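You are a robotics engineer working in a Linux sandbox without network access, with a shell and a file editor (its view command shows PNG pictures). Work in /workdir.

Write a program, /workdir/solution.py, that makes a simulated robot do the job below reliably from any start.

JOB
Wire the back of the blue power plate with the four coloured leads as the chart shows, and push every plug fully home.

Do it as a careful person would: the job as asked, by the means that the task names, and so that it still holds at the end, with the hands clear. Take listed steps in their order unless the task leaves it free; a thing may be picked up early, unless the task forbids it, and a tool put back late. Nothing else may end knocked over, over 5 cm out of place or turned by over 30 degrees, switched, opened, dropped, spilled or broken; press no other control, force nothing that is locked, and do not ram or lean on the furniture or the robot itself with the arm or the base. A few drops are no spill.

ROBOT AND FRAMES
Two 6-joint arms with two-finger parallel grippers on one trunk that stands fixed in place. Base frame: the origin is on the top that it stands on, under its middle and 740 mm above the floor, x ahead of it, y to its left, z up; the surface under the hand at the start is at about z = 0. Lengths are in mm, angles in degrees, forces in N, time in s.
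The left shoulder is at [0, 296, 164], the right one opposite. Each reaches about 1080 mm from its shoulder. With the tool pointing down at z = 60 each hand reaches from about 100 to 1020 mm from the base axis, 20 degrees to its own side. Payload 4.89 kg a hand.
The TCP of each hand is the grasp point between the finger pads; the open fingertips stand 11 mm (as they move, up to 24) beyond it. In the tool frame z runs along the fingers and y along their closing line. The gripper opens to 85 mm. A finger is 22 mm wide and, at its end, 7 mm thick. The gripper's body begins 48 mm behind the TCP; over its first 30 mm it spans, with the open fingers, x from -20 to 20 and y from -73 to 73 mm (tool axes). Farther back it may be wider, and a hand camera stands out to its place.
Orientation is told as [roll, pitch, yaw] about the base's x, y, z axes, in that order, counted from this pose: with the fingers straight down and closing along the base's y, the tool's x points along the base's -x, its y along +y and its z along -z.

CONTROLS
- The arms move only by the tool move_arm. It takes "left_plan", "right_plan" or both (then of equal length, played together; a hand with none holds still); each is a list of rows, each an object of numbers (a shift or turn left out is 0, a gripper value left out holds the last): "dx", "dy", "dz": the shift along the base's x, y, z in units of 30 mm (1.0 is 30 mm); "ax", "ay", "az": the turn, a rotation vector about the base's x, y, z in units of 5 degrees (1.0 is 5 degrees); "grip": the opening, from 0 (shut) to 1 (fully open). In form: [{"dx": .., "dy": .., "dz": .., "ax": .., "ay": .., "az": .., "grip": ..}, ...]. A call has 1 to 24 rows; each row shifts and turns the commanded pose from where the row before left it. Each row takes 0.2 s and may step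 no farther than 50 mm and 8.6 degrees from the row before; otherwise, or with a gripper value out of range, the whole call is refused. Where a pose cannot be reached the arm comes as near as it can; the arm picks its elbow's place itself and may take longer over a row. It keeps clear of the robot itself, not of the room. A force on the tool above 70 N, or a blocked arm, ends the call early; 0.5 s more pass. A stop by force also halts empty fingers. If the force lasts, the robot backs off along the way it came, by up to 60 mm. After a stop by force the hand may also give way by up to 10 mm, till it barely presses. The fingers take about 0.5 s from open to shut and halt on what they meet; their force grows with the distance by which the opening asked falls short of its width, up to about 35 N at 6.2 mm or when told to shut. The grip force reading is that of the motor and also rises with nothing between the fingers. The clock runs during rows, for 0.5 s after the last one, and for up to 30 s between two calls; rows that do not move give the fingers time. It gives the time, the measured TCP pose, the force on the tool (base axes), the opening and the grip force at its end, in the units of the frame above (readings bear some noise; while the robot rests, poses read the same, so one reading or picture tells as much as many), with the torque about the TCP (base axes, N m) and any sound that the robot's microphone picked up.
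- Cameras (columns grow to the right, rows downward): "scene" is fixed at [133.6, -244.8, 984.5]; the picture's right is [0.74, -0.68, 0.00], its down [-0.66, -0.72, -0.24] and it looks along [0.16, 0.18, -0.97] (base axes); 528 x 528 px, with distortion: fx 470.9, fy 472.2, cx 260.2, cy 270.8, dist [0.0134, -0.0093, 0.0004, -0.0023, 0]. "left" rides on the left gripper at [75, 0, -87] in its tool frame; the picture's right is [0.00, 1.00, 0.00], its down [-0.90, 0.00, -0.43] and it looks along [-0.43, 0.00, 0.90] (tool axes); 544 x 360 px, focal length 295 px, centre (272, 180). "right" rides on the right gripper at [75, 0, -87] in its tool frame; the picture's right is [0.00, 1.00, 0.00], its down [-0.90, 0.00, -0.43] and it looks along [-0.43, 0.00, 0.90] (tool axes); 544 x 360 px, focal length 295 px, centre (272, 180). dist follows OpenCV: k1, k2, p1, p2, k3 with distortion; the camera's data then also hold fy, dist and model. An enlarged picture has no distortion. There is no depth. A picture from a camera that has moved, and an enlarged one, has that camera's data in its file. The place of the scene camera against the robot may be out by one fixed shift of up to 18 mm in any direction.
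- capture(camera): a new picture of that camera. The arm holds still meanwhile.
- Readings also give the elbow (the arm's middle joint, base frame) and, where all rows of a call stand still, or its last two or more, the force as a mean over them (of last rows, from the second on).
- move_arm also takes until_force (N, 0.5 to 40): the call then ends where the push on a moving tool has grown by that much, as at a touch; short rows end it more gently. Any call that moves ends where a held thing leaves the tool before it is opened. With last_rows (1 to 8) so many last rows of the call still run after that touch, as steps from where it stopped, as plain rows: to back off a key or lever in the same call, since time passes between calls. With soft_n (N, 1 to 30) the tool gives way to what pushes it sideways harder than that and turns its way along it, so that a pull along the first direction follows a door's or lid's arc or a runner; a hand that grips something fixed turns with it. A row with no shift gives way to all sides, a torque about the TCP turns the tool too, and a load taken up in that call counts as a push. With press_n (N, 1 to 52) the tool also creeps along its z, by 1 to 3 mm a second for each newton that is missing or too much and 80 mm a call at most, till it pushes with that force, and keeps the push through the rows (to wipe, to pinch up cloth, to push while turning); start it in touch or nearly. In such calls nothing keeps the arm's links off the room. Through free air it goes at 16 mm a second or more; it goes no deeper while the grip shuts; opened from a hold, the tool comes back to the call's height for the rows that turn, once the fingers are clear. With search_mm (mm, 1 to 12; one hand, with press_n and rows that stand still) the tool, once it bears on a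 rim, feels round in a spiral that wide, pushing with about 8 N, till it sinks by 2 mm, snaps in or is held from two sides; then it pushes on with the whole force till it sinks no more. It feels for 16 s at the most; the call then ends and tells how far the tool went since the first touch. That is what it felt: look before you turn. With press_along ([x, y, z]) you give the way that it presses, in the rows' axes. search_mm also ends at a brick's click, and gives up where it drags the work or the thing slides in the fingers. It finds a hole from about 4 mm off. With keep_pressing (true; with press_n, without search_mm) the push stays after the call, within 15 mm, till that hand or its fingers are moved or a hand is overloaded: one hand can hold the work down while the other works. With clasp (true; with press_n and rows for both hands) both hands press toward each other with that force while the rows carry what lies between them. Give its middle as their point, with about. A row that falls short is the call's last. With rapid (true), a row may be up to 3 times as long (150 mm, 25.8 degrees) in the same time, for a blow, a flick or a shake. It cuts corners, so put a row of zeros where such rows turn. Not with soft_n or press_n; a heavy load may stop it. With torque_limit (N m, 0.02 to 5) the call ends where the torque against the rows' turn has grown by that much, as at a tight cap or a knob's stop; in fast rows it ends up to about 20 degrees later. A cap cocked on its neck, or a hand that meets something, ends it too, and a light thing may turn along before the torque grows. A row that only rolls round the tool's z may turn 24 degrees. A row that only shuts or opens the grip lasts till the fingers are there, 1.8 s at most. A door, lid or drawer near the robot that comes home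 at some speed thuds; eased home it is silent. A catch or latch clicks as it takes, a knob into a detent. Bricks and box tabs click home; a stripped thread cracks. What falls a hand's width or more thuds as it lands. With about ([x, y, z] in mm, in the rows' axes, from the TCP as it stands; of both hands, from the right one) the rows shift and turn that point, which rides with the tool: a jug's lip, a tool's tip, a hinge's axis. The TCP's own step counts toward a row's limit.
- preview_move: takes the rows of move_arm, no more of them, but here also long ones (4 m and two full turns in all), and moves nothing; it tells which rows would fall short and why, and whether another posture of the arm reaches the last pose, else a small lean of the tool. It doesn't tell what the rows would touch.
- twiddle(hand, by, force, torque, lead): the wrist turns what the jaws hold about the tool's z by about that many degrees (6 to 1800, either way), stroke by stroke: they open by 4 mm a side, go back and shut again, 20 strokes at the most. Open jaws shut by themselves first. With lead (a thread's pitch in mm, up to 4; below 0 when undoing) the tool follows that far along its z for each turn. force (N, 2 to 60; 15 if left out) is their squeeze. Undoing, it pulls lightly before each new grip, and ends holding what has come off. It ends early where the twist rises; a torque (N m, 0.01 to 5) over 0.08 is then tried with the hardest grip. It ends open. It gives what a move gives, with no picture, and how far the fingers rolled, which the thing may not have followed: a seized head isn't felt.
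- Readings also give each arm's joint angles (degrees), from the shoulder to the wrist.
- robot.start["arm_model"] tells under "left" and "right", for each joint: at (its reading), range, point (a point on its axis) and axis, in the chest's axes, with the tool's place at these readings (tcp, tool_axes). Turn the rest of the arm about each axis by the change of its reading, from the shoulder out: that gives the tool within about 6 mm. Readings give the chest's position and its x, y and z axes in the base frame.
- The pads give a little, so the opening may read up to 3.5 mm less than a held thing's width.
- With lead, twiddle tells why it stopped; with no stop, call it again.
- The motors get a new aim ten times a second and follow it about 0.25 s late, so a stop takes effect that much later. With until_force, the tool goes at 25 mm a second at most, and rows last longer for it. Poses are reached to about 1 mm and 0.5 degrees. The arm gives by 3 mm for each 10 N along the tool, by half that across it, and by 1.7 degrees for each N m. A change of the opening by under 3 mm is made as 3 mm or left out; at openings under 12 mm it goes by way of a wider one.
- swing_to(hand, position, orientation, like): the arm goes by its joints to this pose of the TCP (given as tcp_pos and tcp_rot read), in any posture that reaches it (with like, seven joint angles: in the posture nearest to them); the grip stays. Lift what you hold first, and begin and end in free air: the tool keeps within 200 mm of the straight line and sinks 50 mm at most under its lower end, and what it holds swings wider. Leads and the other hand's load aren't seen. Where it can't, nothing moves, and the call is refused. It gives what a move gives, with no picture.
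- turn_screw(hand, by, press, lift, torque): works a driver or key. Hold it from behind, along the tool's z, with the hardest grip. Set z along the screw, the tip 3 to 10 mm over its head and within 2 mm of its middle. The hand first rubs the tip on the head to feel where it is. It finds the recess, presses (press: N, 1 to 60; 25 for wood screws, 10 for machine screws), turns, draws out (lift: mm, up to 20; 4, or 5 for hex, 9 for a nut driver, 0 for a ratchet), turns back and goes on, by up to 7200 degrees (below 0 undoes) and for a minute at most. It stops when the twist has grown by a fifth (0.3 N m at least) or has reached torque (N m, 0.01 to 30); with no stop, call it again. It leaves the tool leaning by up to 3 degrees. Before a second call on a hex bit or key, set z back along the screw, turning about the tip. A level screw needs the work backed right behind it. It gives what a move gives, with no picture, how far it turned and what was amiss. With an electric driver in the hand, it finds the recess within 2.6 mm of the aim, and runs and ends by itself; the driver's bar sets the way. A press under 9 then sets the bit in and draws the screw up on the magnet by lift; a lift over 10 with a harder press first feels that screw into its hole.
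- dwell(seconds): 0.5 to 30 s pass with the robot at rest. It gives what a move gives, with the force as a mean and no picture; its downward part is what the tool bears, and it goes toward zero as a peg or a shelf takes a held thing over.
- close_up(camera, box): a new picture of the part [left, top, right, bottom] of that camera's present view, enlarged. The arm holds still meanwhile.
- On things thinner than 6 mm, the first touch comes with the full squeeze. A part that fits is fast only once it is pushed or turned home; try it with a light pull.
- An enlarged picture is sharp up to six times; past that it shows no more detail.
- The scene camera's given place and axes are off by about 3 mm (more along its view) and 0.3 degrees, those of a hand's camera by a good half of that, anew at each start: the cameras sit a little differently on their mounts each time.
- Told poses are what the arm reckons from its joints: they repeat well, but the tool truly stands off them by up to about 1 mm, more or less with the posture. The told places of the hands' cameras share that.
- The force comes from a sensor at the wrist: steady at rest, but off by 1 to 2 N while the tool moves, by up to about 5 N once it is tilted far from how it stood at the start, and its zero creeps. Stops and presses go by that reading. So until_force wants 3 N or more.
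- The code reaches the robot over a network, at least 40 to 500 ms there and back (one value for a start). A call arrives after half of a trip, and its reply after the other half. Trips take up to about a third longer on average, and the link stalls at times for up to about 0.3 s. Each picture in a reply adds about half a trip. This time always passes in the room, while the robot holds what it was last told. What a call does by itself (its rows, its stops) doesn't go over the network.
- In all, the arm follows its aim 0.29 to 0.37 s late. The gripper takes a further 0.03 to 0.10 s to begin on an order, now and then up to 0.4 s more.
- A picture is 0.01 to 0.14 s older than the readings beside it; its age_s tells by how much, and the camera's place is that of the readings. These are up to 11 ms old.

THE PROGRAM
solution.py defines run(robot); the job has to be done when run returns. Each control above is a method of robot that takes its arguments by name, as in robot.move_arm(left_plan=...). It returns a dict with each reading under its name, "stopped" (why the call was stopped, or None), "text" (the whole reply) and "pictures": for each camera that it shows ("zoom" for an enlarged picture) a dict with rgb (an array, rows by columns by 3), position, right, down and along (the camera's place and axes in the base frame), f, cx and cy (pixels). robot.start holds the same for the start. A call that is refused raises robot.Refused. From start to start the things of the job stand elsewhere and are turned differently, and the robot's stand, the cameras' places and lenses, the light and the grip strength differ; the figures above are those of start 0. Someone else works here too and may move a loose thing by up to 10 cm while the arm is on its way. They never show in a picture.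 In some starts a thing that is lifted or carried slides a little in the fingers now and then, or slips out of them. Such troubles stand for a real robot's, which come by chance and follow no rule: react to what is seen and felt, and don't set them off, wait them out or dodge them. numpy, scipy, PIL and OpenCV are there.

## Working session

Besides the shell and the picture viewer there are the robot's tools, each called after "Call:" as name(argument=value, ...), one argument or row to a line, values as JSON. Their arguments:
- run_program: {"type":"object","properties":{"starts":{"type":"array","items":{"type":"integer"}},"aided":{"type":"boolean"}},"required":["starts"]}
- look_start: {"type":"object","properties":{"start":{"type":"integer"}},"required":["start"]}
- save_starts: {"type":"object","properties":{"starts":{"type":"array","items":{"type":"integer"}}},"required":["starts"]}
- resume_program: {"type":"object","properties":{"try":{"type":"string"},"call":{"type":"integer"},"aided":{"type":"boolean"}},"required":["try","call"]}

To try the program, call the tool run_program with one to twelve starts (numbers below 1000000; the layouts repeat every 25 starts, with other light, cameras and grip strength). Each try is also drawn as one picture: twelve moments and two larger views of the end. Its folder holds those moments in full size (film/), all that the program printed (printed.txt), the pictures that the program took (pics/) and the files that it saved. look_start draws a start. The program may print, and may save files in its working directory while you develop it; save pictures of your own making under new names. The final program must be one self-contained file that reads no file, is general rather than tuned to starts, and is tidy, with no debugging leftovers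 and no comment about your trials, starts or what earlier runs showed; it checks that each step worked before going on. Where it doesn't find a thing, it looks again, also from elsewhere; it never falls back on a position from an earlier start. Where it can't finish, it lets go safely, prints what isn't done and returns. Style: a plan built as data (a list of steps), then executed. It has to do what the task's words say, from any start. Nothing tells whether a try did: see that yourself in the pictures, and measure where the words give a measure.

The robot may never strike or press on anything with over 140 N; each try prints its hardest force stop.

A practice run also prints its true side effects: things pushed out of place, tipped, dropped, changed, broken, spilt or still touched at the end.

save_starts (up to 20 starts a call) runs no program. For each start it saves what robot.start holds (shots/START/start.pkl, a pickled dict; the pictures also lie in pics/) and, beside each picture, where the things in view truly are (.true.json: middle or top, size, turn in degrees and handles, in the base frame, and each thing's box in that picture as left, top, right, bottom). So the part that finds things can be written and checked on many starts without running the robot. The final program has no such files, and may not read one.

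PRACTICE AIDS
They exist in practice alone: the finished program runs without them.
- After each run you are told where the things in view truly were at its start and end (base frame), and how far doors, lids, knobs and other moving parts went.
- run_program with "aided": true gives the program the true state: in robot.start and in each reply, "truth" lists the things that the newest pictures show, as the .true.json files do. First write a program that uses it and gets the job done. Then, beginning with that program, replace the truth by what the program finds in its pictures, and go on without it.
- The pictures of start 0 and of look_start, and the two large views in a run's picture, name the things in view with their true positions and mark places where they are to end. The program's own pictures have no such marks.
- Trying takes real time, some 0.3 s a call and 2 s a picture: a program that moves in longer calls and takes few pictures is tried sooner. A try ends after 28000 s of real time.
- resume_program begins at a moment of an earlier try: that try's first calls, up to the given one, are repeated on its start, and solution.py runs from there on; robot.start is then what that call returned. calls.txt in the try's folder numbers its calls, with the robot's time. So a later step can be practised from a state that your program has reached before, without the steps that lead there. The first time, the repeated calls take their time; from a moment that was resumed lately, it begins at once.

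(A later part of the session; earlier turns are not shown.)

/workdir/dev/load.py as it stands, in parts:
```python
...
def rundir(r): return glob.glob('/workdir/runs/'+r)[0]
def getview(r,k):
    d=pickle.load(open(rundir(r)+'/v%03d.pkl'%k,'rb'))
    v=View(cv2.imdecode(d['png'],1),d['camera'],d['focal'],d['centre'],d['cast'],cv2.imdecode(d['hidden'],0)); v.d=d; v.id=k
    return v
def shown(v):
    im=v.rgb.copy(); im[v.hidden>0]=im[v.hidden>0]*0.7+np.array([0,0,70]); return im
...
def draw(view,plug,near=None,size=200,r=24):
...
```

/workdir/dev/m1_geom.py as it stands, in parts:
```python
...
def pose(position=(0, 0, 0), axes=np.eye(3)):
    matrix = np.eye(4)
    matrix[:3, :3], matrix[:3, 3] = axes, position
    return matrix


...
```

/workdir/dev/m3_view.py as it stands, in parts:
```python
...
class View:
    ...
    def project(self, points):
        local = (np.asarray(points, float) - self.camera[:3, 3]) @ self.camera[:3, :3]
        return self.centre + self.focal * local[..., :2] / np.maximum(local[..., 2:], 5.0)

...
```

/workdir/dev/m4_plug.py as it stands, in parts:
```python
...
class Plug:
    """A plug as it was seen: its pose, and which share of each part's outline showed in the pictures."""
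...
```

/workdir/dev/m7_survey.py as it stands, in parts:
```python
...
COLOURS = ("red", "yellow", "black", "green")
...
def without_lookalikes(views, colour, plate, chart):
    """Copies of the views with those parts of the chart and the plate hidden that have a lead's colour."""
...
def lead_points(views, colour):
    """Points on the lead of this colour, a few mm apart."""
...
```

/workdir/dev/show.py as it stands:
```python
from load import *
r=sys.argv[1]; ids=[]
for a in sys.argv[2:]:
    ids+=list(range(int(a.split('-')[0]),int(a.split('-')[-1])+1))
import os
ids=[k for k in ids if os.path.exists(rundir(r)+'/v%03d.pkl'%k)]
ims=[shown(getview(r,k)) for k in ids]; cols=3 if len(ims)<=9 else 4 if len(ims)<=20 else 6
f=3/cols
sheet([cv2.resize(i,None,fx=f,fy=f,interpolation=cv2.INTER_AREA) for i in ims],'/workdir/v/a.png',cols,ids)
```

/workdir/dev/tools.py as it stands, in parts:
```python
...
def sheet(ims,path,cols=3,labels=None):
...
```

Call:
run_program(
  starts=[0,4,12],
  aided=true,
)

```text
start 0: the program ran to its end; ended at 772 s after 403 calls; force stops 0; side effects: none; picture: runs/014_start0/film.png
truly, at the start (base frame, mm): red lead middle [398.0, 97.0, 21.0]; red plug middle [449.0, 59.0, 6.0], turned 16.0 degrees; red plug middle [392.0, 153.0, 6.0], turned 3.0 degrees; green lead middle [390.0, -192.0, 19.0]; green plug middle [269.0, -142.0, 6.0], turned 120.0 degrees; green plug middle [498.0, -106.0, 6.0], turned -138.0 degrees; yellow lead middle [283.0, -207.0, 5.0]; yellow plug middle [317.0, -323.0, 6.0], turned 31.0 degrees; yellow plug middle [219.0, -138.0, 6.0], turned 122.0 degrees; black lead middle [469.0, -302.0, 3.0]; black plug middle [484.0, -166.0, 6.0], turned 1.0 degrees; black plug middle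 [429.0, -432.0, 7.0], turned 162.0 degrees; wiring chart middle [651.0, -77.0, 133.0], turned -85.0 degrees; clamped power plate middle [371.0, -103.0, 25.0], turned -87.0 degrees; light bulb middle [444.0, 284.0, 41.0], turned -84.0 degrees
truly, at the end (base frame, mm): red lead middle [398.0, 97.0, 21.0]; red plug middle [449.0, 59.0, 6.0], turned 16.0 degrees; red plug middle [392.0, 153.0, 6.0], turned 3.0 degrees; green lead middle [463.0, -197.0, 16.0]; green plug middle [395.0, -174.0, 55.0], turned -55.0 degrees; green plug middle [500.0, -106.0, 6.0], turned -106.0 degrees; yellow lead middle [308.0, -93.0, 43.0]; yellow plug middle [352.0, -92.0, 54.0], turned 77.0 degrees; yellow plug middle [364.0, -125.0, 44.0], turned 18.0 degrees; black lead middle [278.0, -133.0, 26.0]; black plug middle [358.0, -251.0, 8.0], turned -60.0 degrees; black plug middle [333.0, -17.0, 55.0], turned 106.0 degrees; fuse board leaflet middle [575.0, 664.0, 133.0], turned -84.0 degrees
Not done: connect black plug 2 (no loose black plug is in sight).
Not done: connect red plug 1 (no plug lies handy).
Not done: connect red plug 2 (no plug lies handy).
Not done: connect green plug 2 (no plug lies handy).

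start 4: the program ran to its end; ended at 673 s after 380 calls; force stops 1, the hardest at 70 N; side effects: none; picture: runs/014_start4/film.png
truly, at the start (base frame, mm): red lead middle [483.0, 107.0, 3.0]; red plug middle [506.0, 237.0, 6.0], turned 173.0 degrees; red plug middle [496.0, 1.0, 6.0], turned -87.0 degrees; green lead middle [247.0, 125.0, 9.0]; green plug middle [194.0, 21.0, 6.0], turned -82.0 degrees; green plug middle [261.0, 65.0, 6.0], turned 41.0 degrees; yellow lead middle [308.0, -279.0, 14.0]; yellow plug middle [297.0, -230.0, 6.0], turned 31.0 degrees; yellow plug middle [342.0, -247.0, 6.0], turned -10.0 degrees; black lead middle [250.0, -251.0, 8.0]; black plug middle [279.0, -209.0, 8.0], turned 157.0 degrees; black plug middle [245.0, -139.0, 6.0], turned -111.0 degrees; wiring chart middle [658.0, -33.0, 133.0], turned -82.0 degrees; clamped power plate middle [390.0, -91.0, 25.0], turned -85.0 degrees; light bulb middle [450.0, 306.0, 41.0], turned -84.0 degrees; shade ring middle [354.0, 260.0, 8.0], turned -84.0 degrees
truly, at the end (base frame, mm): red lead middle [483.0, 107.0, 3.0]; red plug middle [506.0, 237.0, 6.0], turned 173.0 degrees; red plug middle [496.0, 1.0, 6.0], turned -87.0 degrees; green lead middle [450.0, -36.0, 50.0]; green plug middle [415.0, -161.0, 56.0], turned -56.0 degrees; green plug middle [382.0, -3.0, 59.0], turned -25.0 degrees; yellow lead middle [308.0, -279.0, 14.0]; yellow plug middle [297.0, -230.0, 6.0], turned 1.0 degrees; yellow plug middle [342.0, -247.0, 6.0], turned -10.0 degrees; black lead middle [320.0, -135.0, 29.0]; black plug middle [381.0, -181.0, 54.0], turned 137.0 degrees; black plug middle [349.0, -7.0, 55.0], turned 113.0 degrees; fuse board leaflet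 middle [578.0, 687.0, 133.0], turned -84.0 degrees
Not done: connect yellow plug 1 (no plug lies handy).
Not done: connect yellow plug 2 (no plug lies handy).
Not done: connect red plug 1 (no plug lies handy).
Not done: connect red plug 2 (no plug lies handy).

start 12: the program ran to its end; ended at 741 s after 424 calls; force stops 0; side effects: pw black lead is still touched; picture: runs/014_start12/film.png
truly, at the start (base frame, mm): red lead middle [373.0, 122.0, 21.0]; red plug middle [369.0, 70.0, 6.0], turned -100.0 degrees; red plug middle [383.0, 199.0, 6.0], turned 68.0 degrees; green lead middle [512.0, 122.0, 11.0]; green plug middle [508.0, -9.0, 6.0], turned -93.0 degrees; green plug middle [529.0, 163.0, 7.0], turned -63.0 degrees; yellow lead middle [265.0, -429.0, 6.0]; yellow plug middle [271.0, -369.0, 6.0], turned -2.0 degrees; black lead middle [433.0, -146.0, 28.0]; black plug middle [489.0, -171.0, 6.0], turned 34.0 degrees; black plug middle [462.0, -107.0, 6.0], turned 75.0 degrees; wiring chart middle [644.0, -87.0, 133.0], turned -92.0 degrees; light bulb middle [475.0, 284.0, 41.0], turned -91.0 degrees; shade ring middle [374.0, 250.0, 8.0], turned -91.0 degrees; cable bush middle [471.0, 374.0, 11.0], turned -91.0 degrees; clamped power plate middle [336.0, -100.0, 25.0], turned -92.0 degrees
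truly, at the end (base frame, mm): red lead middle [373.0, 122.0, 21.0]; red plug middle [369.0, 70.0, 6.0], turned -100.0 degrees; green lead middle [412.0, -91.0, 63.0]; green plug middle [479.0, 8.0, 9.0], turned -158.0 degrees; green plug middle [361.0, -173.0, 60.0], turned -94.0 degrees; yellow lead middle [272.0, -250.0, 26.0]; yellow plug middle [346.0, -161.0, 54.0], turned 102.0 degrees; yellow plug middle [179.0, -326.0, 6.0], turned 40.0 degrees; black lead middle [650.0, 545.0, 382.0]; black plug middle [710.0, 549.0, 266.0], turned 179.0 degrees; black plug middle [612.0, 517.0, 343.0], turned 6.0 degrees
Not done: connect yellow plug 2 (no plug lies handy).
Not done: connect black plug 1 (the fingers did not close squarely on the plug).
Not done: connect red plug 1 (no plug lies handy).
Not done: connect red plug 2 (no plug lies handy).
Not done: connect green plug 2 (no plug lies handy).
```

```bash
cd /workdir/dev && cat > lg.sh <<'E'
#!/bin/bash
# usage: lg.sh RUN [from-call to-call] : without a range only the main notes
f=/workdir/runs/$1/log.txt
if [ -z "$2" ]; then grep -v "    mv\|    view\|spots\|preview\|calibration" $f | sed -E 's/^ *[0-9.]+ (c[0-9]+) w[0-9]+/\1/; s/  +/ /g; s/\[ /[/g' | cut -c1-${W:-200}
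else awk -v a=$2 -v b=$3 '{c=substr($2,2)+0; if(c>=a&&c<=b) print}' $f | sed -E 's/^ *[0-9.]+ (c[0-9]+) w[0-9]+/\1/; s/  +/ /g; s/\[ /[/g; s/the commanded pose.*//; s/\(..*t hand\)//' | cut -c1-${W:-260}; fi
E
chmod +x lg.sh; ./lg.sh 014_start0; tail -1 ../runs/014_start0/log.txt; grep -h preview ../runs/014_start*/log.txt | cut -c1-300 | sort -k4 | uniq -f3 | head -4
```

```text
c0 STEP raise the arms
c2 STEP find the plate
c4 STEP calibrate the left hand
c13 hand left plate [372.07 -103.92 -0.35] -86.6 offset [0. 0. 0.] cast [0.03 -0.02]
c13 STEP calibrate the right hand
c22 hand right plate [371.24 -103.96 0.09] -86.6 offset [0.82 0.04 -0.44] cast [-0. -0.05]
c22 STEP map the bench
c34 STEP connect yellow plug 1
c52 examine [21, 22, 23] yellow 0.87 [0.96 0.95 0.53 0.98] at [26.9 -158.4 6.4] pin [-0.32 0.95 0.01] boot [-0.95 -0.32 -0. ]
c58 examine [24, 25, 26] yellow 0.86 [0.99 0.79 0.54 0.98] at [211.1 -68.8 5.4] pin [0.98 0.18 0.04] boot [-0.19 0.98 0.01]
c58 option 37 1.82 left closing 1 slant 45.0 pick 0.8 socket L az -105.0 at [26.89 -158.38 6.39] True
c61 before grip [27] yellow 0.78 [0.88 1. 0.25 0.85] d [-0.14 0.22 -0.06] [0.16 -3.13 -0.63]
c68 in hand [28] yellow 0.7 [1. 0.25 0.25 0.97] d [1.71 0.19 -0.56] [0.92 13.51 1.3 ]
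c72 inserted [4.73 -1.95 7.12] False
c74 in hand [29] yellow 0.6 [0.8 0.25 0.25 0.9 ] d [0.35 0.13 -4.39] [-0.51 20.13 -0.53]
c77 inserted [-2.71 6.88 2.23] False
c79 STEP connect yellow plug 2
c99 examine [36, 37, 38] yellow 0.9 [0.98 0.86 0.69 0.99] at [210.9 -74. 7.1] pin [0.99 0.16 0. ] boot [-0.15 0.97 -0.2 ]
c99 option 15 2.11 left closing 1 slant 45.0 pick 0.74 switch OUT az -105.0 at [210.92 -73.99 7.14] False
c99 option 15 2.85 left closing 1 slant 52.5 pick 1.43 switch OUT az -90.0 at [210.92 -73.99 7.14] False
c99 option 15 3.47 right closing 1 slant 45.0 pick 2.1 switch OUT az -105.0 at [210.92 -73.99 7.14] True
c102 before grip [39] yellow 0.82 [0.97 0.95 0.25 0.97] d [0.56 -0.04 -0.22] [0.52 0.46 1.46]
c110 in hand [40] yellow 0.66 [0.92 0.25 0.25 0.97] d [2.35 -0.21 0.28] [-0.37 9.93 -1.65]
c113 inserted [-1.46 6.06 7.24] False
c115 in hand [41] yellow 0.69 [0.99 0.25 0.25 0.97] d [-1.33 0.3 0.9 ] [-0.91 -2.2 1.51]
c118 inserted [-1.16 -0.32 -5.2 ] True
c120 STEP connect black plug 1
c138 examine [48, 49, 50] black 0.87 [0.87 0.8 0.91 0.89] at [74.7 108.1 5.1] pin [-0.97 0.24 -0. ] boot [-0.24 -0.97 -0.05]
c144 examine [51, 52, 53] black 0.78 [0.83 0.85 0.47 0.94] at [327.3 39.8 4.8] pin [0.93 -0.37 0.07] boot [0.35 0.93 0.14]
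c144 option 28 2.33 right closing 1 slant 37.5 pick 0.79 inlet N az -75.0 at [327.33 39.8 4.85] True
c146 before grip [54] black 0.8 [0.85 0.92 0.5 0.92] d [-0.23 -0.12 -0.19] [1.73 1.99 -0.72]
c154 in hand [55] black 0.65 [0.78 0.25 0.92 0.45] d [-0.01 0.76 -0.03] [-3.8 -2.56 -0.72]
c158 inserted [0.33 -0.93 -2.23] True
c160 STEP connect black plug 2
c178 examine [62, 63, 64] black 0.81 [0.84 0.91 0.52 0.96] at [91.9 106.5 8.2] pin [0.04 0.88 -0.48] boot [-1. 0.02 -0.04]
c178 option 17 0.81 right closing 1 slant 45.0 pick 0.05 socket N az -90.0 at [91.86 106.53 8.16] True
c180 before grip [65] black 0.8 [0.9 0.98 0.25 0.97] d [0.31 0.24 0.3 ] [0.78 -2.05 0.51]
c187 in hand [66] black 0.68 [0.97 0.25 0.25 0.97] d [0.38 0.19 0.22] [0.15 -3.37 1.53]
c189 SETBACK connect black plug 2 the plug has turned too far in the fingers
c189 STEP connect black plug 2
c207 examine [73, 74, 75] black 0.53 [0.47 0.4 0.48 0.93] at [128.5 -32.1 25.7] pin [-0.07 0.95 0.29] boot [0.93 -0.05 0.37]
c213 examine [76, 77, 78] black 0.24 [0.2 0.23 0.3 0.26] at [-122.7 15.7 103.2] pin [-0.04 1. -0.03] boot [-0.27 0.01 0.96]
c219 examine [79, 80, 81] black 0.21 [0.08 0.25 0.38 0.31] at [-420.4 11.3 17.1] pin [-0.86 -0.49 0.12] boot [-0.17 0.06 -0.98]
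c225 examine [82, 83, 84] black 0.27 [0.16 0.22 0.58 0.28] at [128.6 29.8 78.1] pin [0.19 -0.89 0.41] boot [-0.49 0.27 0.83]
c225 SETBACK connect black plug 2 no loose black plug is in sight
c225 STEP connect red plug 1
c243 examine [91, 92, 93] red 0.84 [0.93 0.84 0.51 0.99] at [-259.5 36.4 5.5] pin [1. -0.06 0.03] boot [0.06 1. 0.02]
c249 examine [94, 95, 96] red 0.94 [0.96 0.96 0.87 0.98] at [-152.8 88.6 5.8] pin [-0.99 -0.16 -0.03] boot [0.16 -0.99 -0.03]
c249 SETBACK connect red plug 1 no plug lies handy
c249 STEP connect red plug 1
c267 examine [103, 104, 105] red 0.89 [0.98 0.88 0.61 0.99] at [-259.5 36.3 5.4] pin [1. -0.06 0.02] boot [0.06 1. 0. ]
c273 examine [106, 107, 108] red 0.86 [0.97 0.99 0.4 0.99] at [-152.8 88.5 6.2] pin [-0.98 -0.21 0.06] boot [0.21 -0.98 0. ]
c273 SETBACK connect red plug 1 no plug lies handy
c273 STEP connect red plug 2
c291 examine [115, 116, 117] red 0.88 [0.95 0.99 0.51 0.99] at [-259.2 36.4 6.1] pin [1. -0.07 0.02] boot [0.07 1. 0.01]
c297 examine [118, 119, 120] red 0.88 [0.98 0.97 0.51 0.97] at [-152.5 88.6 5.7] pin [-0.98 -0.18 -0.03] boot [0.18 -0.98 0.04]
c297 SETBACK connect red plug 2 no plug lies handy
c297 STEP connect red plug 2
c315 examine [127, 128, 129] red 0.87 [0.95 0.97 0.5 0.99] at [-259.2 36.3 5.7] pin [1. -0.07 0.03] boot [0.07 1. 0.01]
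c321 examine [130, 131, 132] red 0.9 [0.97 0.97 0.63 0.97] at [-152.5 88.4 5.7] pin [-0.98 -0.17 -0.03] boot [0.17 -0.98 0.03]
c321 SETBACK connect red plug 2 no plug lies handy
c321 STEP connect green plug 1
c339 examine [139, 140, 141] green 0.9 [0.96 0.96 0.62 0.99] at [29.6 -99.7 5.5] pin [0.46 -0.89 -0.08] boot [0.89 0.46 0.04]
c345 examine [142, 143, 144] green 0.94 [0.97 0.94 0.84 0.99] at [14.9 127.5 5.6] pin [-0.94 -0.33 -0.01] boot [0.33 -0.94 -0.04]
c345 option 4 4.3 right closing 1 slant 67.5 pick 2.34 socket E az 120.0 at [29.57 -99.74 5.51] True
c347 before grip [145] green 0.92 [0.94 1. 0.75 0.97] d [0.02 -0.04 -0.05] [-0.47 0.78 -0.14]
c354 in hand [146] green 0.76 [0.81 0.25 1. 0.97] d [-0.24 0.34 -0.05] [-1.87 1.16 2.88]
c358 inserted [0.33 1.65 -0.94] True
c360 STEP connect green plug 2
c378 examine [153, 154, 155] green 0.85 [0.91 0.96 0.5 0.98] at [12.9 132.4 5.5] pin [-0.54 -0.84 0.02] boot [0.84 -0.54 0.01]
c378 SETBACK connect green plug 2 no plug lies handy
c378 STEP connect green plug 2
c396 examine [162, 163, 164] green 0.85 [0.93 0.9 0.51 0.98] at [12.8 132.4 4.7] pin [-0.54 -0.84 -0. ] boot [0.84 -0.54 0.01]
c396 SETBACK connect green plug 2 no plug lies handy
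c396 STEP draw the hands clear
c403 cpu 73.57
 772.0 c403 w1082 cpu 73.57
 110.3 c66 w88 preview {'stopped': None, 'text': 'every row is in reach', 'every row is in reach': ''}
```

View /workdir/runs/014_start0/film.png

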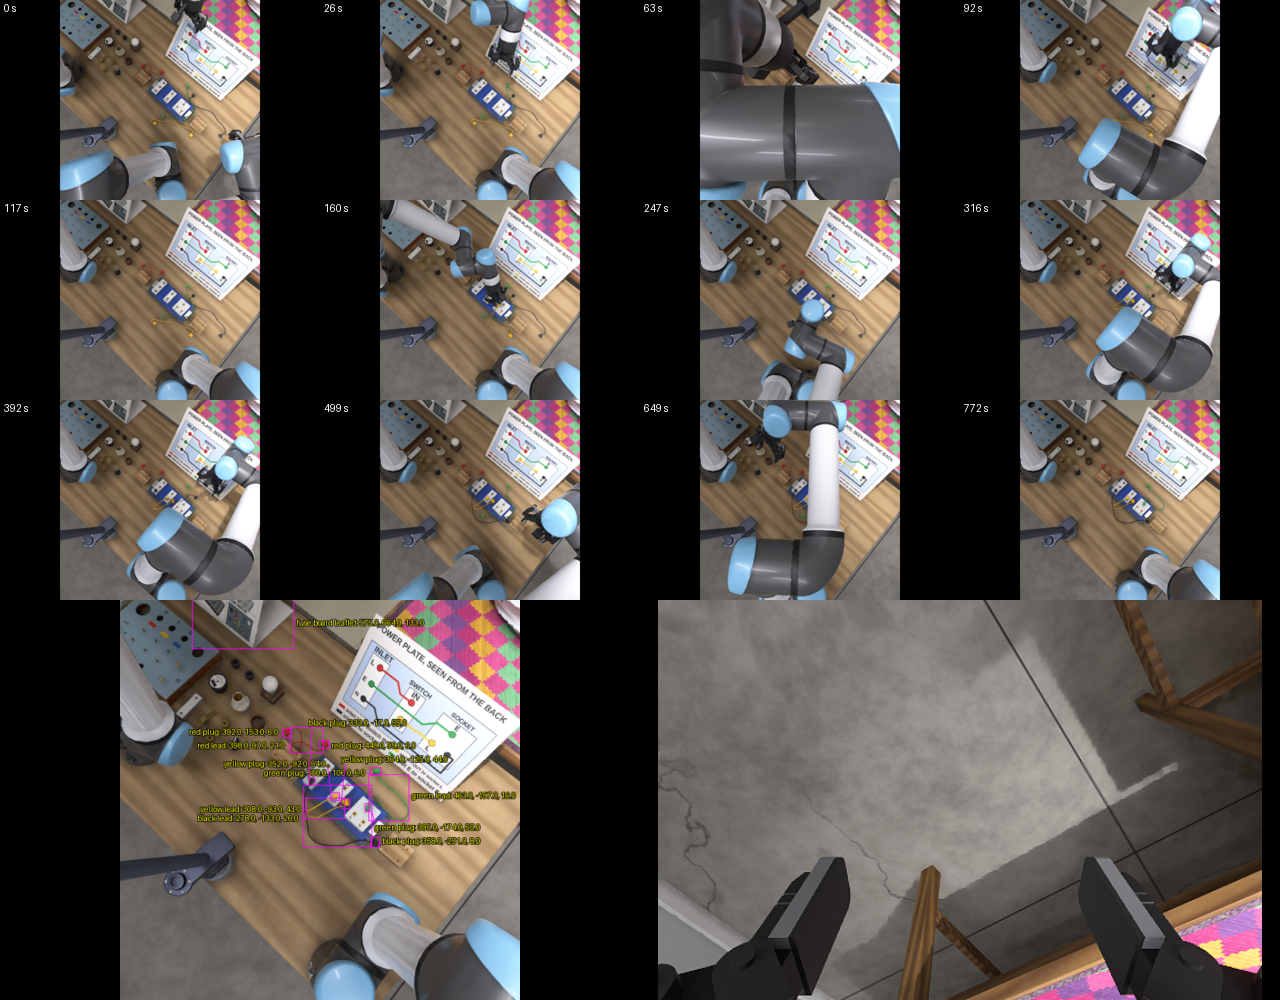

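```bash
cd /workdir/dev && cat > sp.py <<'E'
from load import *
# usage: sp.py TITLE RUN[:view,view] ...
ims=[];labs=[]
for r in sys.argv[2:]:
    r,*sel=r.split(':'); sel=[int(x) for x in sel[0].split(',')] if sel else None
    for title,ids,colour,frame,sh in pickle.load(open(rundir(r)+'/plugs.pkl','rb')):
        if frame is not None and (sys.argv[1]=='any' or title.startswith(sys.argv[1])) and (sel is None or set(ids)&set(sel)):
            for k in ids:
                ims.append(draw(getview(r,k),Plug(colour,frame,sh),size=220,r=26)); labs.append('%s/%d'%(r.split('start')[1],k))
sheet(ims,'../v/a.png',min(len(ims),6),labs)
E
python3 sp.py "in hand" 014_start0 014_start4 014_start12; ./lg.sh 014_start0 60 79; ./lg.sh 014_start4 | grep "in hand\|inserted\|option.*True\|SETB"|cut -c1-140;  ./lg.sh 014_start12 | grep "in hand\|inserted\|option.*True\|SETB"|cut -c1-140
```

```text
c60 mv l 24 [183.0, -153.9, 43.9] [-0.3, -45.8, 22.1] F [-0.2, 0.6, -0.8] [-0.04, -0.11, -0.05] o 23.4
c61 view 27 left [79.61 -196.56 51.01] [0.88 0.35 -0.32] 739
c61 before grip [27] yellow 0.78 [0.88 1. 0.25 0.85] d [-0.14 0.22 -0.06] [0.16 -3.13 -0.63]
c62 mv l 4 {'until_force': 7} [198.5, -146.9, 27.6] [-0.2, -45.8, 22.5] F [0.4, 1.0, 0.1] [-0.12, 0.03, -0.08] o 23.4
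c63 mv l 2 {'until_force': 7} [196.9, -146.8, 27.6] [-0.2, -45.8, 22.1] F [-0.1, 0.5, 0.2] [-0.07, -0.01, -0.07] o 23.4
c64 mv l 1 [196.9, -146.8, 27.6] [-0.2, -45.8, 22.1] F [0.2, 0.3, -0.2] [-0.04, -0.02, -0.03] o 14.0
c65 preview {'stopped': None, 'text': 'every row is in reach', 'every row is in reach': ''}
c66 mv l 24 [350.1, -140.3, 130.0] [0.2, 0.1, 73.6] F [-1.5, -0.3, 0.2] [0.05, -0.21, 0.0] o 14.0
c67 mv l 14 [364.4, -139.3, 101.8] [-0.3, 45.3, 78.1] F [-1.1, 1.0, 0.3] [-0.08, -0.12, 0.14] o 14.0
c68 view 28 left [366.84 -130.47 213.46] [-0.06 -0.33 -0.94] 802
c68 in hand [28] yellow 0.7 [1. 0.25 0.25 0.97] d [1.71 0.19 -0.56] [0.92 13.51 1.3 ]
c69 mv l 6 [363.9, -143.7, 105.3] [1.7, 31.5, 79.8] F [-1.2, 0.8, -1.1] [-0.19, -0.13, 0.08] o 14.0
c70 mv l 3 {'until_force': 6} [363.5, -141.9, 92.5] [1.7, 31.5, 79.8] F [-1.2, 0.3, 0.4] [-0.02, -0.15, 0.11] o 14.0
c71 mv l 2 {'until_force': 6} [364.2, -142.9, 92.3] [1.7, 31.5, 79.8] F [-1.6, 0.4, 0.6] [0.0, -0.2, 0.12] o 14.0
c72 mv l 3 {'press_n': 30, 'search_mm': 5, 'press_along': [0, 0, -1]} [368.8, -144.7, 88.1] [1.5, 31.4, 78.3] F [-0.6, 4.1, 6.9] [-0.02, -0.2, 0.11] o 14.0 the left tool went since the first touch: [4.6, -2.0, -4.5]
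c72 inserted [4.73 -1.95 7.12] False
c73 mv l 3 [367.6, -145.1, 101.6] [1.7, 31.5, 78.4] F [-1.8, 0.9, -0.5] [-0.15, -0.22, 0.12] o 14.0
c74 view 29 left [367.4 -163.19 212.19] [-0.05 -0.1 -0.99] 795
c74 in hand [29] yellow 0.6 [0.8 0.25 0.25 0.9 ] d [0.35 0.13 -4.39] [-0.51 20.13 -0.53]
c75 mv l 8 [360.9, -151.8, 103.1] [1.3, 11.6, 78.6] F [-0.5, 0.0, -0.1] [0.0, -0.06, 0.01] o 14.0
c76 mv l 3 {'until_force': 6} [362.2, -151.8, 92.8] [0.6, 11.5, 78.9] F [-0.8, -0.3, 0.9] [0.07, -0.12, 0.03] o 14.0
c77 mv l 3 {'press_n': 30, 'search_mm': 8, 'press_along': [0, 0, -1]} [359.3, -144.8, 83.8] [1.2, 11.6, 78.9] F [-2.2, -6.6, 8.1] [-0.2, -0.23, 0.0] o 14.0 the left tool went since the first touch: [-3.1, 7.3, -4.9]
c77 inserted [-2.71 6.88 2.23] False
c78 mv l 1 [359.3, -144.5, 83.7] [1.2, 11.5, 78.9] F [-0.5, -0.3, 0.2] [0.04, -0.09, 0.01] o 22.8
c79 mv l 3 [360.6, -138.2, 102.1] [1.4, 10.8, 78.9] F [-1.1, 0.1, -0.8] [-0.03, -0.14, 0.01] o 22.8
c79 STEP connect yellow plug 2
c58 SETBACK connect yellow plug 1 no plug lies handy
c82 SETBACK connect yellow plug 1 no plug lies handy
c106 SETBACK connect yellow plug 2 no plug lies handy
c130 SETBACK connect yellow plug 2 no plug lies handy
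c154 option 40 2.35 right closing 1 slant 45.0 pick 0.63 inlet N az -75.0 at [34.04 -143.34 5.73] True
c163 in hand [76] black 0.66 [0.61 0.25 1. 0.91] d [-0.09 0.55 0.1 ] [-0.41 5.83 0.89]
c166 inserted [-0.95 0.04 0.08] True
c186 option 4 6.03 left closing 1 slant 67.5 pick 5.09 socket N az -45.0 at [70.58 -90.13 5.05] True
c196 in hand [87] black 0.73 [0.74 0.25 1. 0.97] d [-0.11 0.19 0.13] [-2.75 -5.16 0.81]
c199 inserted [0.37 -0.98 -1.61] True
c225 SETBACK connect red plug 1 no plug lies handy
c250 SETBACK connect red plug 1 no plug lies handy
c275 SETBACK connect red plug 2 no plug lies handy
c300 SETBACK connect red plug 2 no plug lies handy
c325 option 21 2.79 right closing 1 slant 52.5 pick 1.24 inlet E az 150.0 at [-169.36 -118.71 6.03] True
c335 in hand [149] green 0.68 [0.99 0.25 0.25 0.92] d [-0.2 0.16 -0.13] [-1.39 -0.5 0.46]
c338 inserted [0.77 1.26 -0.06] False
c360 option 3 2.63 right closing 1 slant 67.5 pick 2.34 socket E az 120.0 at [-130.19 -161.73 6.57] True
c368 in hand [160] green 0.71 [1. 0.25 0.41 0.88] d [-0.22 -0.1 -0.06] [1.78 1.24 1.1 ]
c371 inserted [0.45 0.66 -1.62] False
c60 option 18 5.95 right closing 1 slant 37.5 pick 1.78 socket L az -90.0 at [265.9 -56.79 5.56] True
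c70 in hand [28] yellow 0.82 [1. 0.25 0.9 0.94] d [0.52 0.42 0.3 ] [-1.81 -0.22 -1.18]
c73 inserted [-0.08 0.69 -1.04] False
c95 SETBACK connect yellow plug 2 no plug lies handy
c117 SETBACK connect yellow plug 2 no plug lies handy
c142 option 12 2.64 left closing 1 slant 52.5 pick 1.24 inlet N az -150.0 at [4.05 121.61 5.62] True
c145 SETBACK connect black plug 1 the plug is not where it was
c170 option 13 3.63 right closing 1 slant 67.5 pick 2.34 inlet N az -105.0 at [15.01 120.11 4.99] True
c175 SETBACK connect black plug 1 the fingers did not close squarely on the plug
c199 option 11 3.75 right closing 1 slant 67.5 pick 2.34 inlet N az -105.0 at [42.49 127.22 5.55] True
c205 SETBACK connect black plug 2 the fingers did not close squarely on the plug
c229 option 6 5.78 left closing 1 slant 67.5 pick 2.84 inlet N az -150.0 at [67.47 124.18 5.51] True
c240 in hand [99] black 0.62 [0.62 0.25 0.71 0.96] d [-1.61 -0.27 0.6 ] [3.56 -14.35 -1.05]
c243 inserted [-4.04 -0.76 -1.73] True
c270 SETBACK connect red plug 1 no plug lies handy
c294 SETBACK connect red plug 1 no plug lies handy
c318 SETBACK connect red plug 2 no plug lies handy
c342 SETBACK connect red plug 2 no plug lies handy
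c366 option 57 0.8 right closing 1 slant 37.5 pick 0.05 socket E az 120.0 at [-268.74 179.84 6.75] True
c376 in hand [161] green 0.83 [1. 0.25 0.92 0.97] d [-0.21 0.18 0.08] [-4.1 2.85 0.95]
c379 inserted [5.59 -6.45 -4.07] True
c399 SETBACK connect green plug 2 no plug lies handy
c417 SETBACK connect green plug 2 no plug lies handy
```

View /workdir/v/a.png

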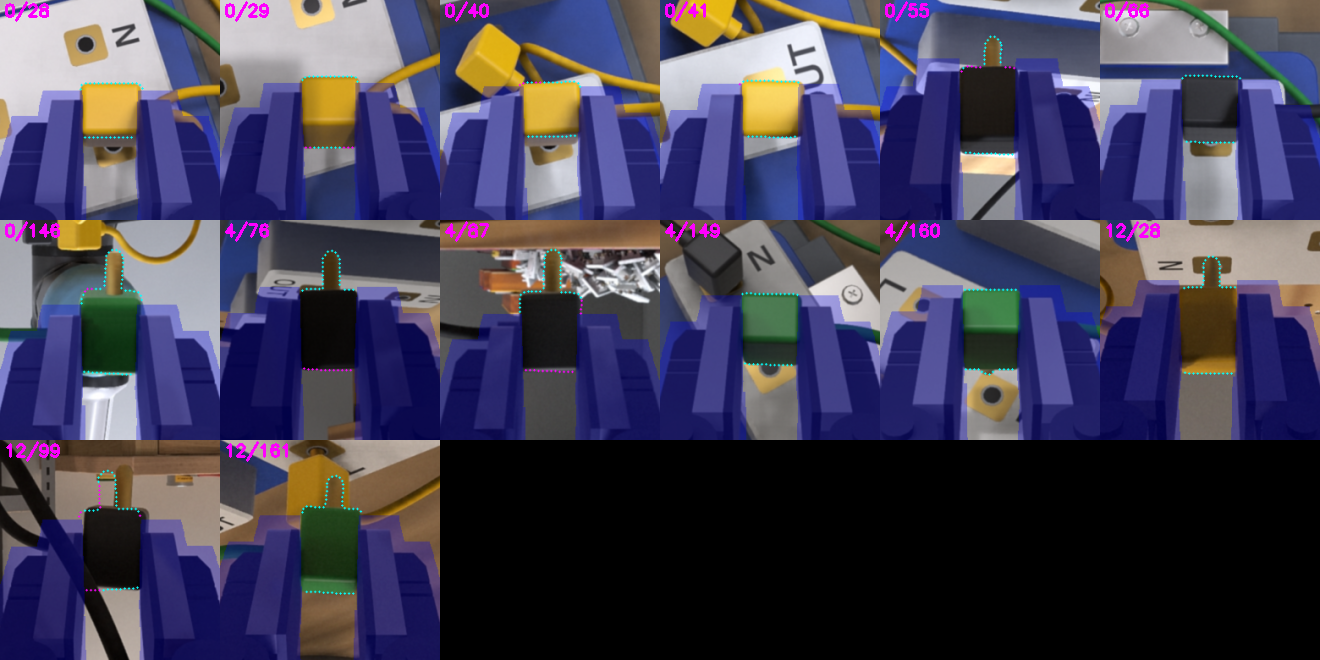

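```bash
cd /workdir/dev && W=190 ./lg.sh 014_start12 143 146 | grep -v STEP; W=190 ./lg.sh 014_start12 170 176| grep -v STEP;  W=190 ./lg.sh 014_start12 231 245| grep -v "STEP\|prev"; python3 show.py 014_start12 59 62 66 67 69 76 82 95 98 99 100 101
```

```text
c143 mv r 24 [285.7, -931.9, 425.0] [0.0, -0.1, -29.8] F [0.5, -0.7, -0.4] [0.11, 0.06, -0.02] o 84.8
c144 mv l 20 [427.9, -113.7, 47.8] [-2.9, 36.0, -172.7] F [1.2, -0.1, 0.1] [-0.02, 0.19, 0.01] o 23.5
c145 view 59 left [437.15 -115.38 161.23] [0.17 0.07 -0.98] 752
c145 before grip [59] black 0.31 [0.01 0.49 0.76 0.36] d [0.01 -0.18 -0.05] [0. 0.27 -0.51]
c145 SETBACK connect black plug 1 the plug is not where it was
c146 mv l 10 [392.4, -316.6, 310.3] [0.1, 25.6, 150.0] F [0.4, 0.4, 0.1] [-0.04, 0.06, -0.06] o 85.3
c170 view 71 right [397.57 -227.69 212.44] [0.41 0.24 -0.88] 825
c170 examine [69, 70, 71] black 0.84 [0.91 0.83 0.57 0.97] at [69.9 158.4 5.2] pin [-0.81 -0.59 -0.04] boot [0.59 -0.81 -0.01]
c170 option 13 3.63 right closing 1 slant 67.5 pick 2.34 inlet N az -105.0 at [15.01 120.11 4.99] True
c171 mv r 9 [433.5, -117.1, 52.2] [-2.3, -22.1, 0.3] F [-0.1, -0.8, 0.5] [0.12, 0.02, 0.02] o 23.5
c172 view 72 right [332.22 -111.89 105.15] [0.74 -0.03 -0.67] 762
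c172 before grip [72] black 0.82 [0.96 0.92 0.31 0.93] d [1.57 2.23 1.14] [-1.21 2.02 -0.55]
c173 mv r 4 {'until_force': 7} [443.5, -116.6, 33.1] [-2.3, -22.1, -0.2] F [0.7, -0.5, -0.2] [0.07, 0.09, 0.01] o 23.5
c174 mv r 1 [443.3, -116.5, 33.8] [-2.3, -22.1, -0.1] F [-1.3, -0.7, 3.5] [0.08, 0.09, 0.0] o 0.0
c175 mv r 1 [444.0, -116.1, 32.8] [-2.3, -22.1, -0.1] F [0.4, -0.4, -0.1] [0.06, 0.06, 0.0] o 22.9
c175 SETBACK connect black plug 1 the fingers did not close squarely on the plug
c176 mv r 10 [448.4, -333.3, 308.9] [0.2, 25.4, 0.2] F [0.6, -2.0, -0.1] [0.24, 0.04, -0.14] o 85.3
c231 mv l 24 [435.6, -161.5, 100.2] [4.5, 25.1, 166.1] F [0.1, -0.2, 0.6] [0.04, 0.07, 0.0] o 23.1
c232 mv l 2 [436.1, -161.3, 50.5] [4.4, 25.2, 166.1] F [0.8, -0.5, 1.0] [0.09, 0.19, 0.0] o 23.1
c233 view 98 left [467.28 -161.26 160.32] [-0.03 -0.07 -1. ] 743
c233 before grip [98] black 0.82 [0.86 0.85 0.6 0.97] d [-0.68 0.04 -0.15] [-0.82 0.74 -2.82]
c234 mv l 4 {'until_force': 7} [444.1, -166.2, 31.6] [4.4, 25.2, 166.1] F [0.6, -0.3, 1.0] [0.07, 0.16, -0.01] o 23.1
c235 mv l 2 {'until_force': 7} [443.5, -165.3, 30.6] [4.0, 24.9, 165.9] F [0.4, -0.6, 0.9] [0.1, 0.12, 0.0] o 23.1
c236 mv l 1 [443.5, -165.3, 30.7] [4.0, 24.9, 165.9] F [0.3, -0.6, 1.0] [0.09, 0.09, 0.0] o 14.5
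c238 mv l 24 [330.0, 1.7, 130.9] [0.0, -28.6, -151.9] F [-0.2, -0.3, -0.2] [0.06, -0.04, -0.01] o 14.5
c239 mv l 11 [330.3, 2.0, 96.9] [0.4, -67.5, -152.2] F [-0.3, -0.1, 1.4] [0.14, -0.22, 0.06] o 14.5
c240 view 99 left [425.56 53.94 61.84] [-0.88 -0.47 0.05] 810
c240 in hand [99] black 0.62 [0.62 0.25 0.71 0.96] d [-1.61 -0.27 0.6 ] [3.56 -14.35 -1.05]
c241 mv l 6 [327.3, 1.9, 102.1] [5.1, -53.0, -153.5] F [0.4, 0.0, 1.0] [0.11, -0.12, 0.01] o 14.5
c242 mv l 3 {'until_force': 6} [326.6, 1.8, 89.2] [4.2, -52.9, -152.9] F [-0.5, 0.0, 1.7] [0.16, -0.27, 0.08] o 14.5
c243 mv l 3 {'press_n': 30, 'search_mm': 5, 'press_along': [0, 0, -1]} [325.0, 1.7, 72.3] [3.6, -61.8, -152.5] F [0.1, 0.3, 3.1] [0.13, -0.21, 0.14] o 14.1 the left tool went since the first
c243 inserted [-4.04 -0.76 -1.73] True
c244 mv l 1 [325.3, 1.7, 72.5] [3.6, -61.7, -152.5] F [1.3, -0.6, 2.5] [0.13, -0.22, 0.08] o 22.9
c245 mv l 3 [341.3, 11.9, 82.8] [3.6, -61.7, -152.5] F [-0.4, -0.4, 0.6] [0.11, -0.14, 0.01] o 22.9
```

View /workdir/v/a.png

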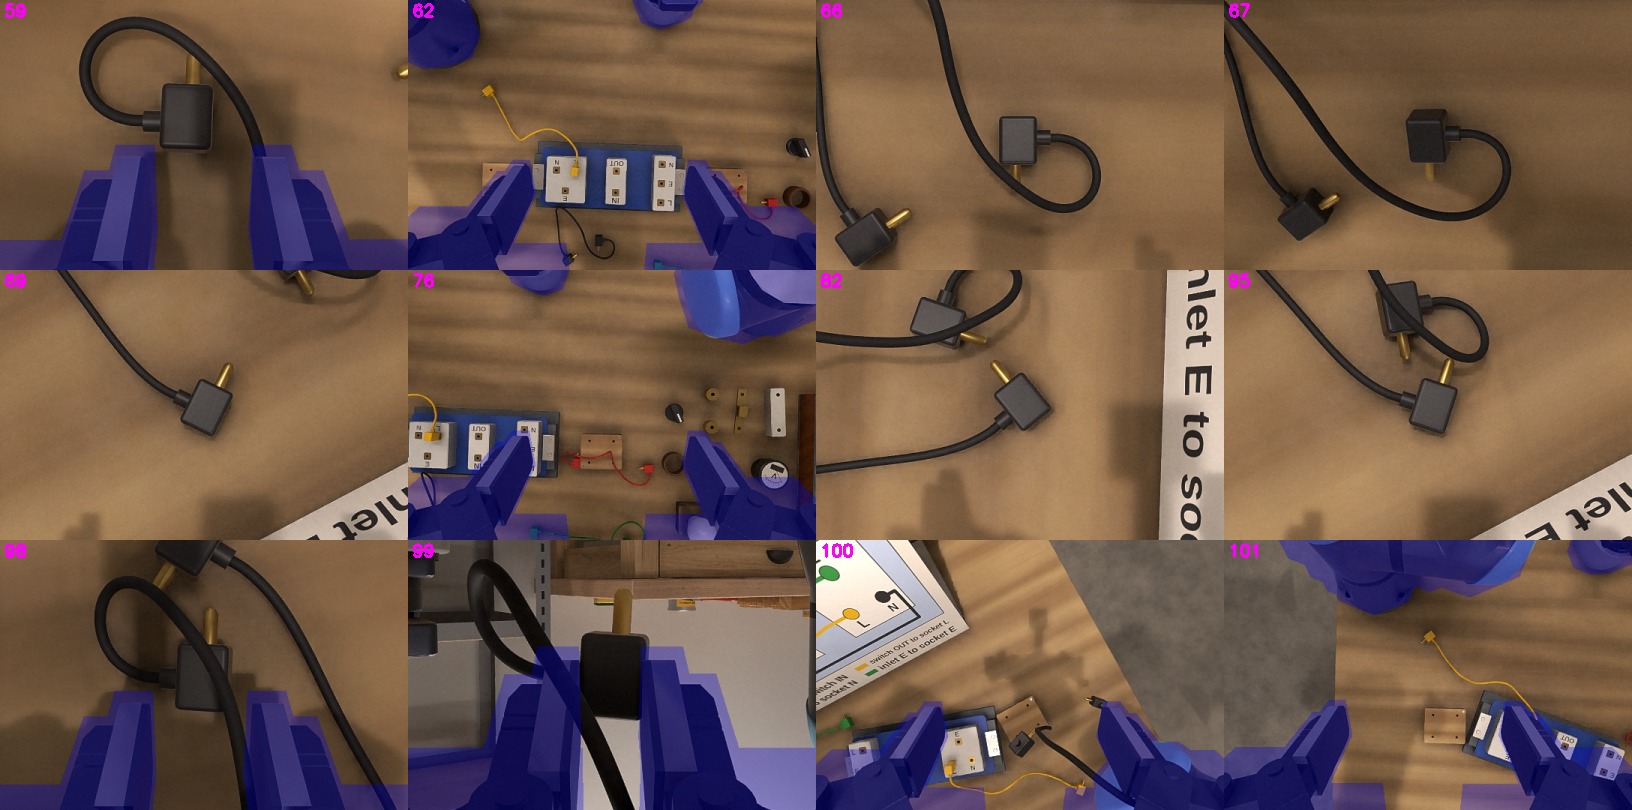

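```bash
cd /workdir/dev && grep -h "search_mm" ../runs/014_start*/log.txt | sed -E 's/.*press_along.: \[0, 0, -1\]\}//; s/.*\] F/F/; s/the commanded pose.*//; s/the (left|right) tool went since the//; s/stopped in row . \((left|right) hand\)//' | cut -c1-220; grep -h "stopped" ../runs/014_start*/log.txt | grep -v search_mm | cut -c1-330
cat > t6.py <<'E'
from load import *
ims=[]
for a in sys.argv[1:]:
    r,k=a.split(':'); k=int(k); vs=[getview(r,j) for j in range(k,k+3)]; plate,chart,_=pickle.load(open(rundir(r)+'/bench.pkl','rb'))
    t=time.time(); pts=np.vstack([lead_points(without_lookalikes(vs,c,plate,chart),c) for c in COLOURS]); print(a,len(pts),round(time.time()-t,2))
    im=shown(vs[0])
    for p,q in zip(pts,vs[0].project(pts)):
        c=cv2.applyColorMap(np.uint8([[min(255,p[2]*3.2)]]),cv2.COLORMAP_JET)[0,0][::-1].tolist(); cv2.circle(im,tuple(np.round(q).astype(int)),2,c,-1)
    ims.append(im)
sheet(ims,'../v/a.png',3,sys.argv[1:])
E
python3 t6.py 014_start12:66 014_start12:82 014_start0:91 014_start0:165 014_start0:73 014_start0:36 014_start4:21 014_start4:161 014_start12:177
```

```text
F [-0.6, 4.1, 6.9] [-0.02, -0.2, 0.11] o 14.0  first touch: [4.6, -2.0, -4.5]
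F [-2.2, -6.6, 8.1] [-0.2, -0.23, 0.0] o 14.0  first touch: [-3.1, 7.3, -4.9]
F [-3.8, -2.2, 8.0] [-0.25, 0.41, -0.19] o 14.0  first touch: [-1.8, 5.6, -4.2]
F [1.0, 0.3, 2.3] [-0.13, 0.11, -0.02] o 14.0  first touch: [0.7, 1.9, -9.5] heard: snap : it sank and bears again, or is held from two sides; 
F [2.0, -0.3, 1.8] [0.03, 0.13, -0.08] o 14.0  first touch: [-0.6, 1.5, -9.9] heard: snap : it sank and bears again, or is held from two sides; 
F [0.0, -1.8, 10.9] [-0.21, 0.0, 0.19] o 14.0  first touch: [1.2, 0.9, -13.2] heard: snap : it sank and bears again, or is held from two sides; 
F [-0.7, -2.6, 0.8] [0.11, -0.11, 0.1] o 14.1  first touch: [0.5, 3.4, -11.4] : it sank and bears again, or is held from two sides; 
F [0.1, 0.3, 3.1] [0.13, -0.21, 0.14] o 14.1  first touch: [-1.8, 0.2, -15.5] heard: snap : it sank and bears again, or is held from two sides; 
F [1.0, -2.5, 4.4] [-0.08, -0.02, 0.01] o 14.1  first touch: [9.5, -8.6, -28.1] heard: snap : it sank and bears again, or is held from two sides; 
F [1.2, -2.4, 3.3] [0.27, 0.09, 0.0] o 14.0  first touch: [-1.2, 1.0, -8.0] heard: snap : the force on the tool passed its limit at 70 N (the readings are from after the stop); 
F [0.5, 1.1, -1.5] [-0.25, -0.21, -0.01] o 14.0  first touch: [0.1, -0.5, -14.4] the left forearm leant on something, up to 66 N heard: snap : the arm was blocked (forearm on something outside); 
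F [-0.5, -0.3, 1.3] [0.01, -0.16, -0.14] o 14.0  first touch: [2.6, 0.0, -11.1] : it sank and bears again, or is held from two sides; 
F [0.0, -0.2, 0.7] [0.1, -0.03, -0.06] o 14.0  first touch: [1.5, -1.1, -12.1] : it sank and bears again, or is held from two sides; 
 127.3 c65 w99 preview {'stopped': None, 'text': 'every row is in reach', 'every row is in reach': ''}
 236.8 c106 w306 preview {'stopped': None, 'text': 'every row is in reach', 'every row is in reach': ''}
 345.2 c150 w503 preview {'stopped': None, 'text': 'every row is in reach', 'every row is in reach': ''}
 406.9 c184 w610 preview {'stopped': None, 'text': 'every row is in reach', 'every row is in reach': ''}
 685.0 c351 w959 preview {'stopped': None, 'text': 'every row is in reach', 'every row is in reach': ''}
 110.3 c66 w88 preview {'stopped': None, 'text': 'every row is in reach', 'every row is in reach': ''}
 413.9 c237 w440 preview {'stopped': None, 'text': 'every row is in reach', 'every row is in reach': ''}
 646.6 c373 w1055 preview {'stopped': None, 'text': 'every row is in reach', 'every row is in reach': ''}
 659.2 c378 w1103    mv r 3 {'until_force': 6} [356.4, -190.8, 104.0] [-5.3, -40.3, 119.7] F [-0.2, -1.5, 1.6] [0.01, -0.11, -0.07] o 14.1 stopped in row 2 (right hand): the force on the tool changed by as much as was asked; the commanded pose now lies on the row's line, as far along as the tool got
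 243.0 c160 w207 preview {'stopped': None, 'text': 'every row is in reach', 'every row is in reach': ''}
 305.6 c193 w302 preview {'stopped': None, 'text': 'every row is in reach', 'every row is in reach': ''}
 564.9 c332 w617 preview {'stopped': None, 'text': 'every row is in reach', 'every row is in reach': ''}
 619.0 c365 w709 preview {'stopped': None, 'text': 'every row is in reach', 'every row is in reach': ''}
014_start12:66 45 0.28
014_start12:82 25 0.28
014_start0:91 334 0.28
014_start0:165 1743 0.28
014_start0:73 273 0.28
014_start0:36 175 0.27
014_start4:21 443 0.29
014_start4:161 1889 0.26
014_start12:177 216 0.3
```

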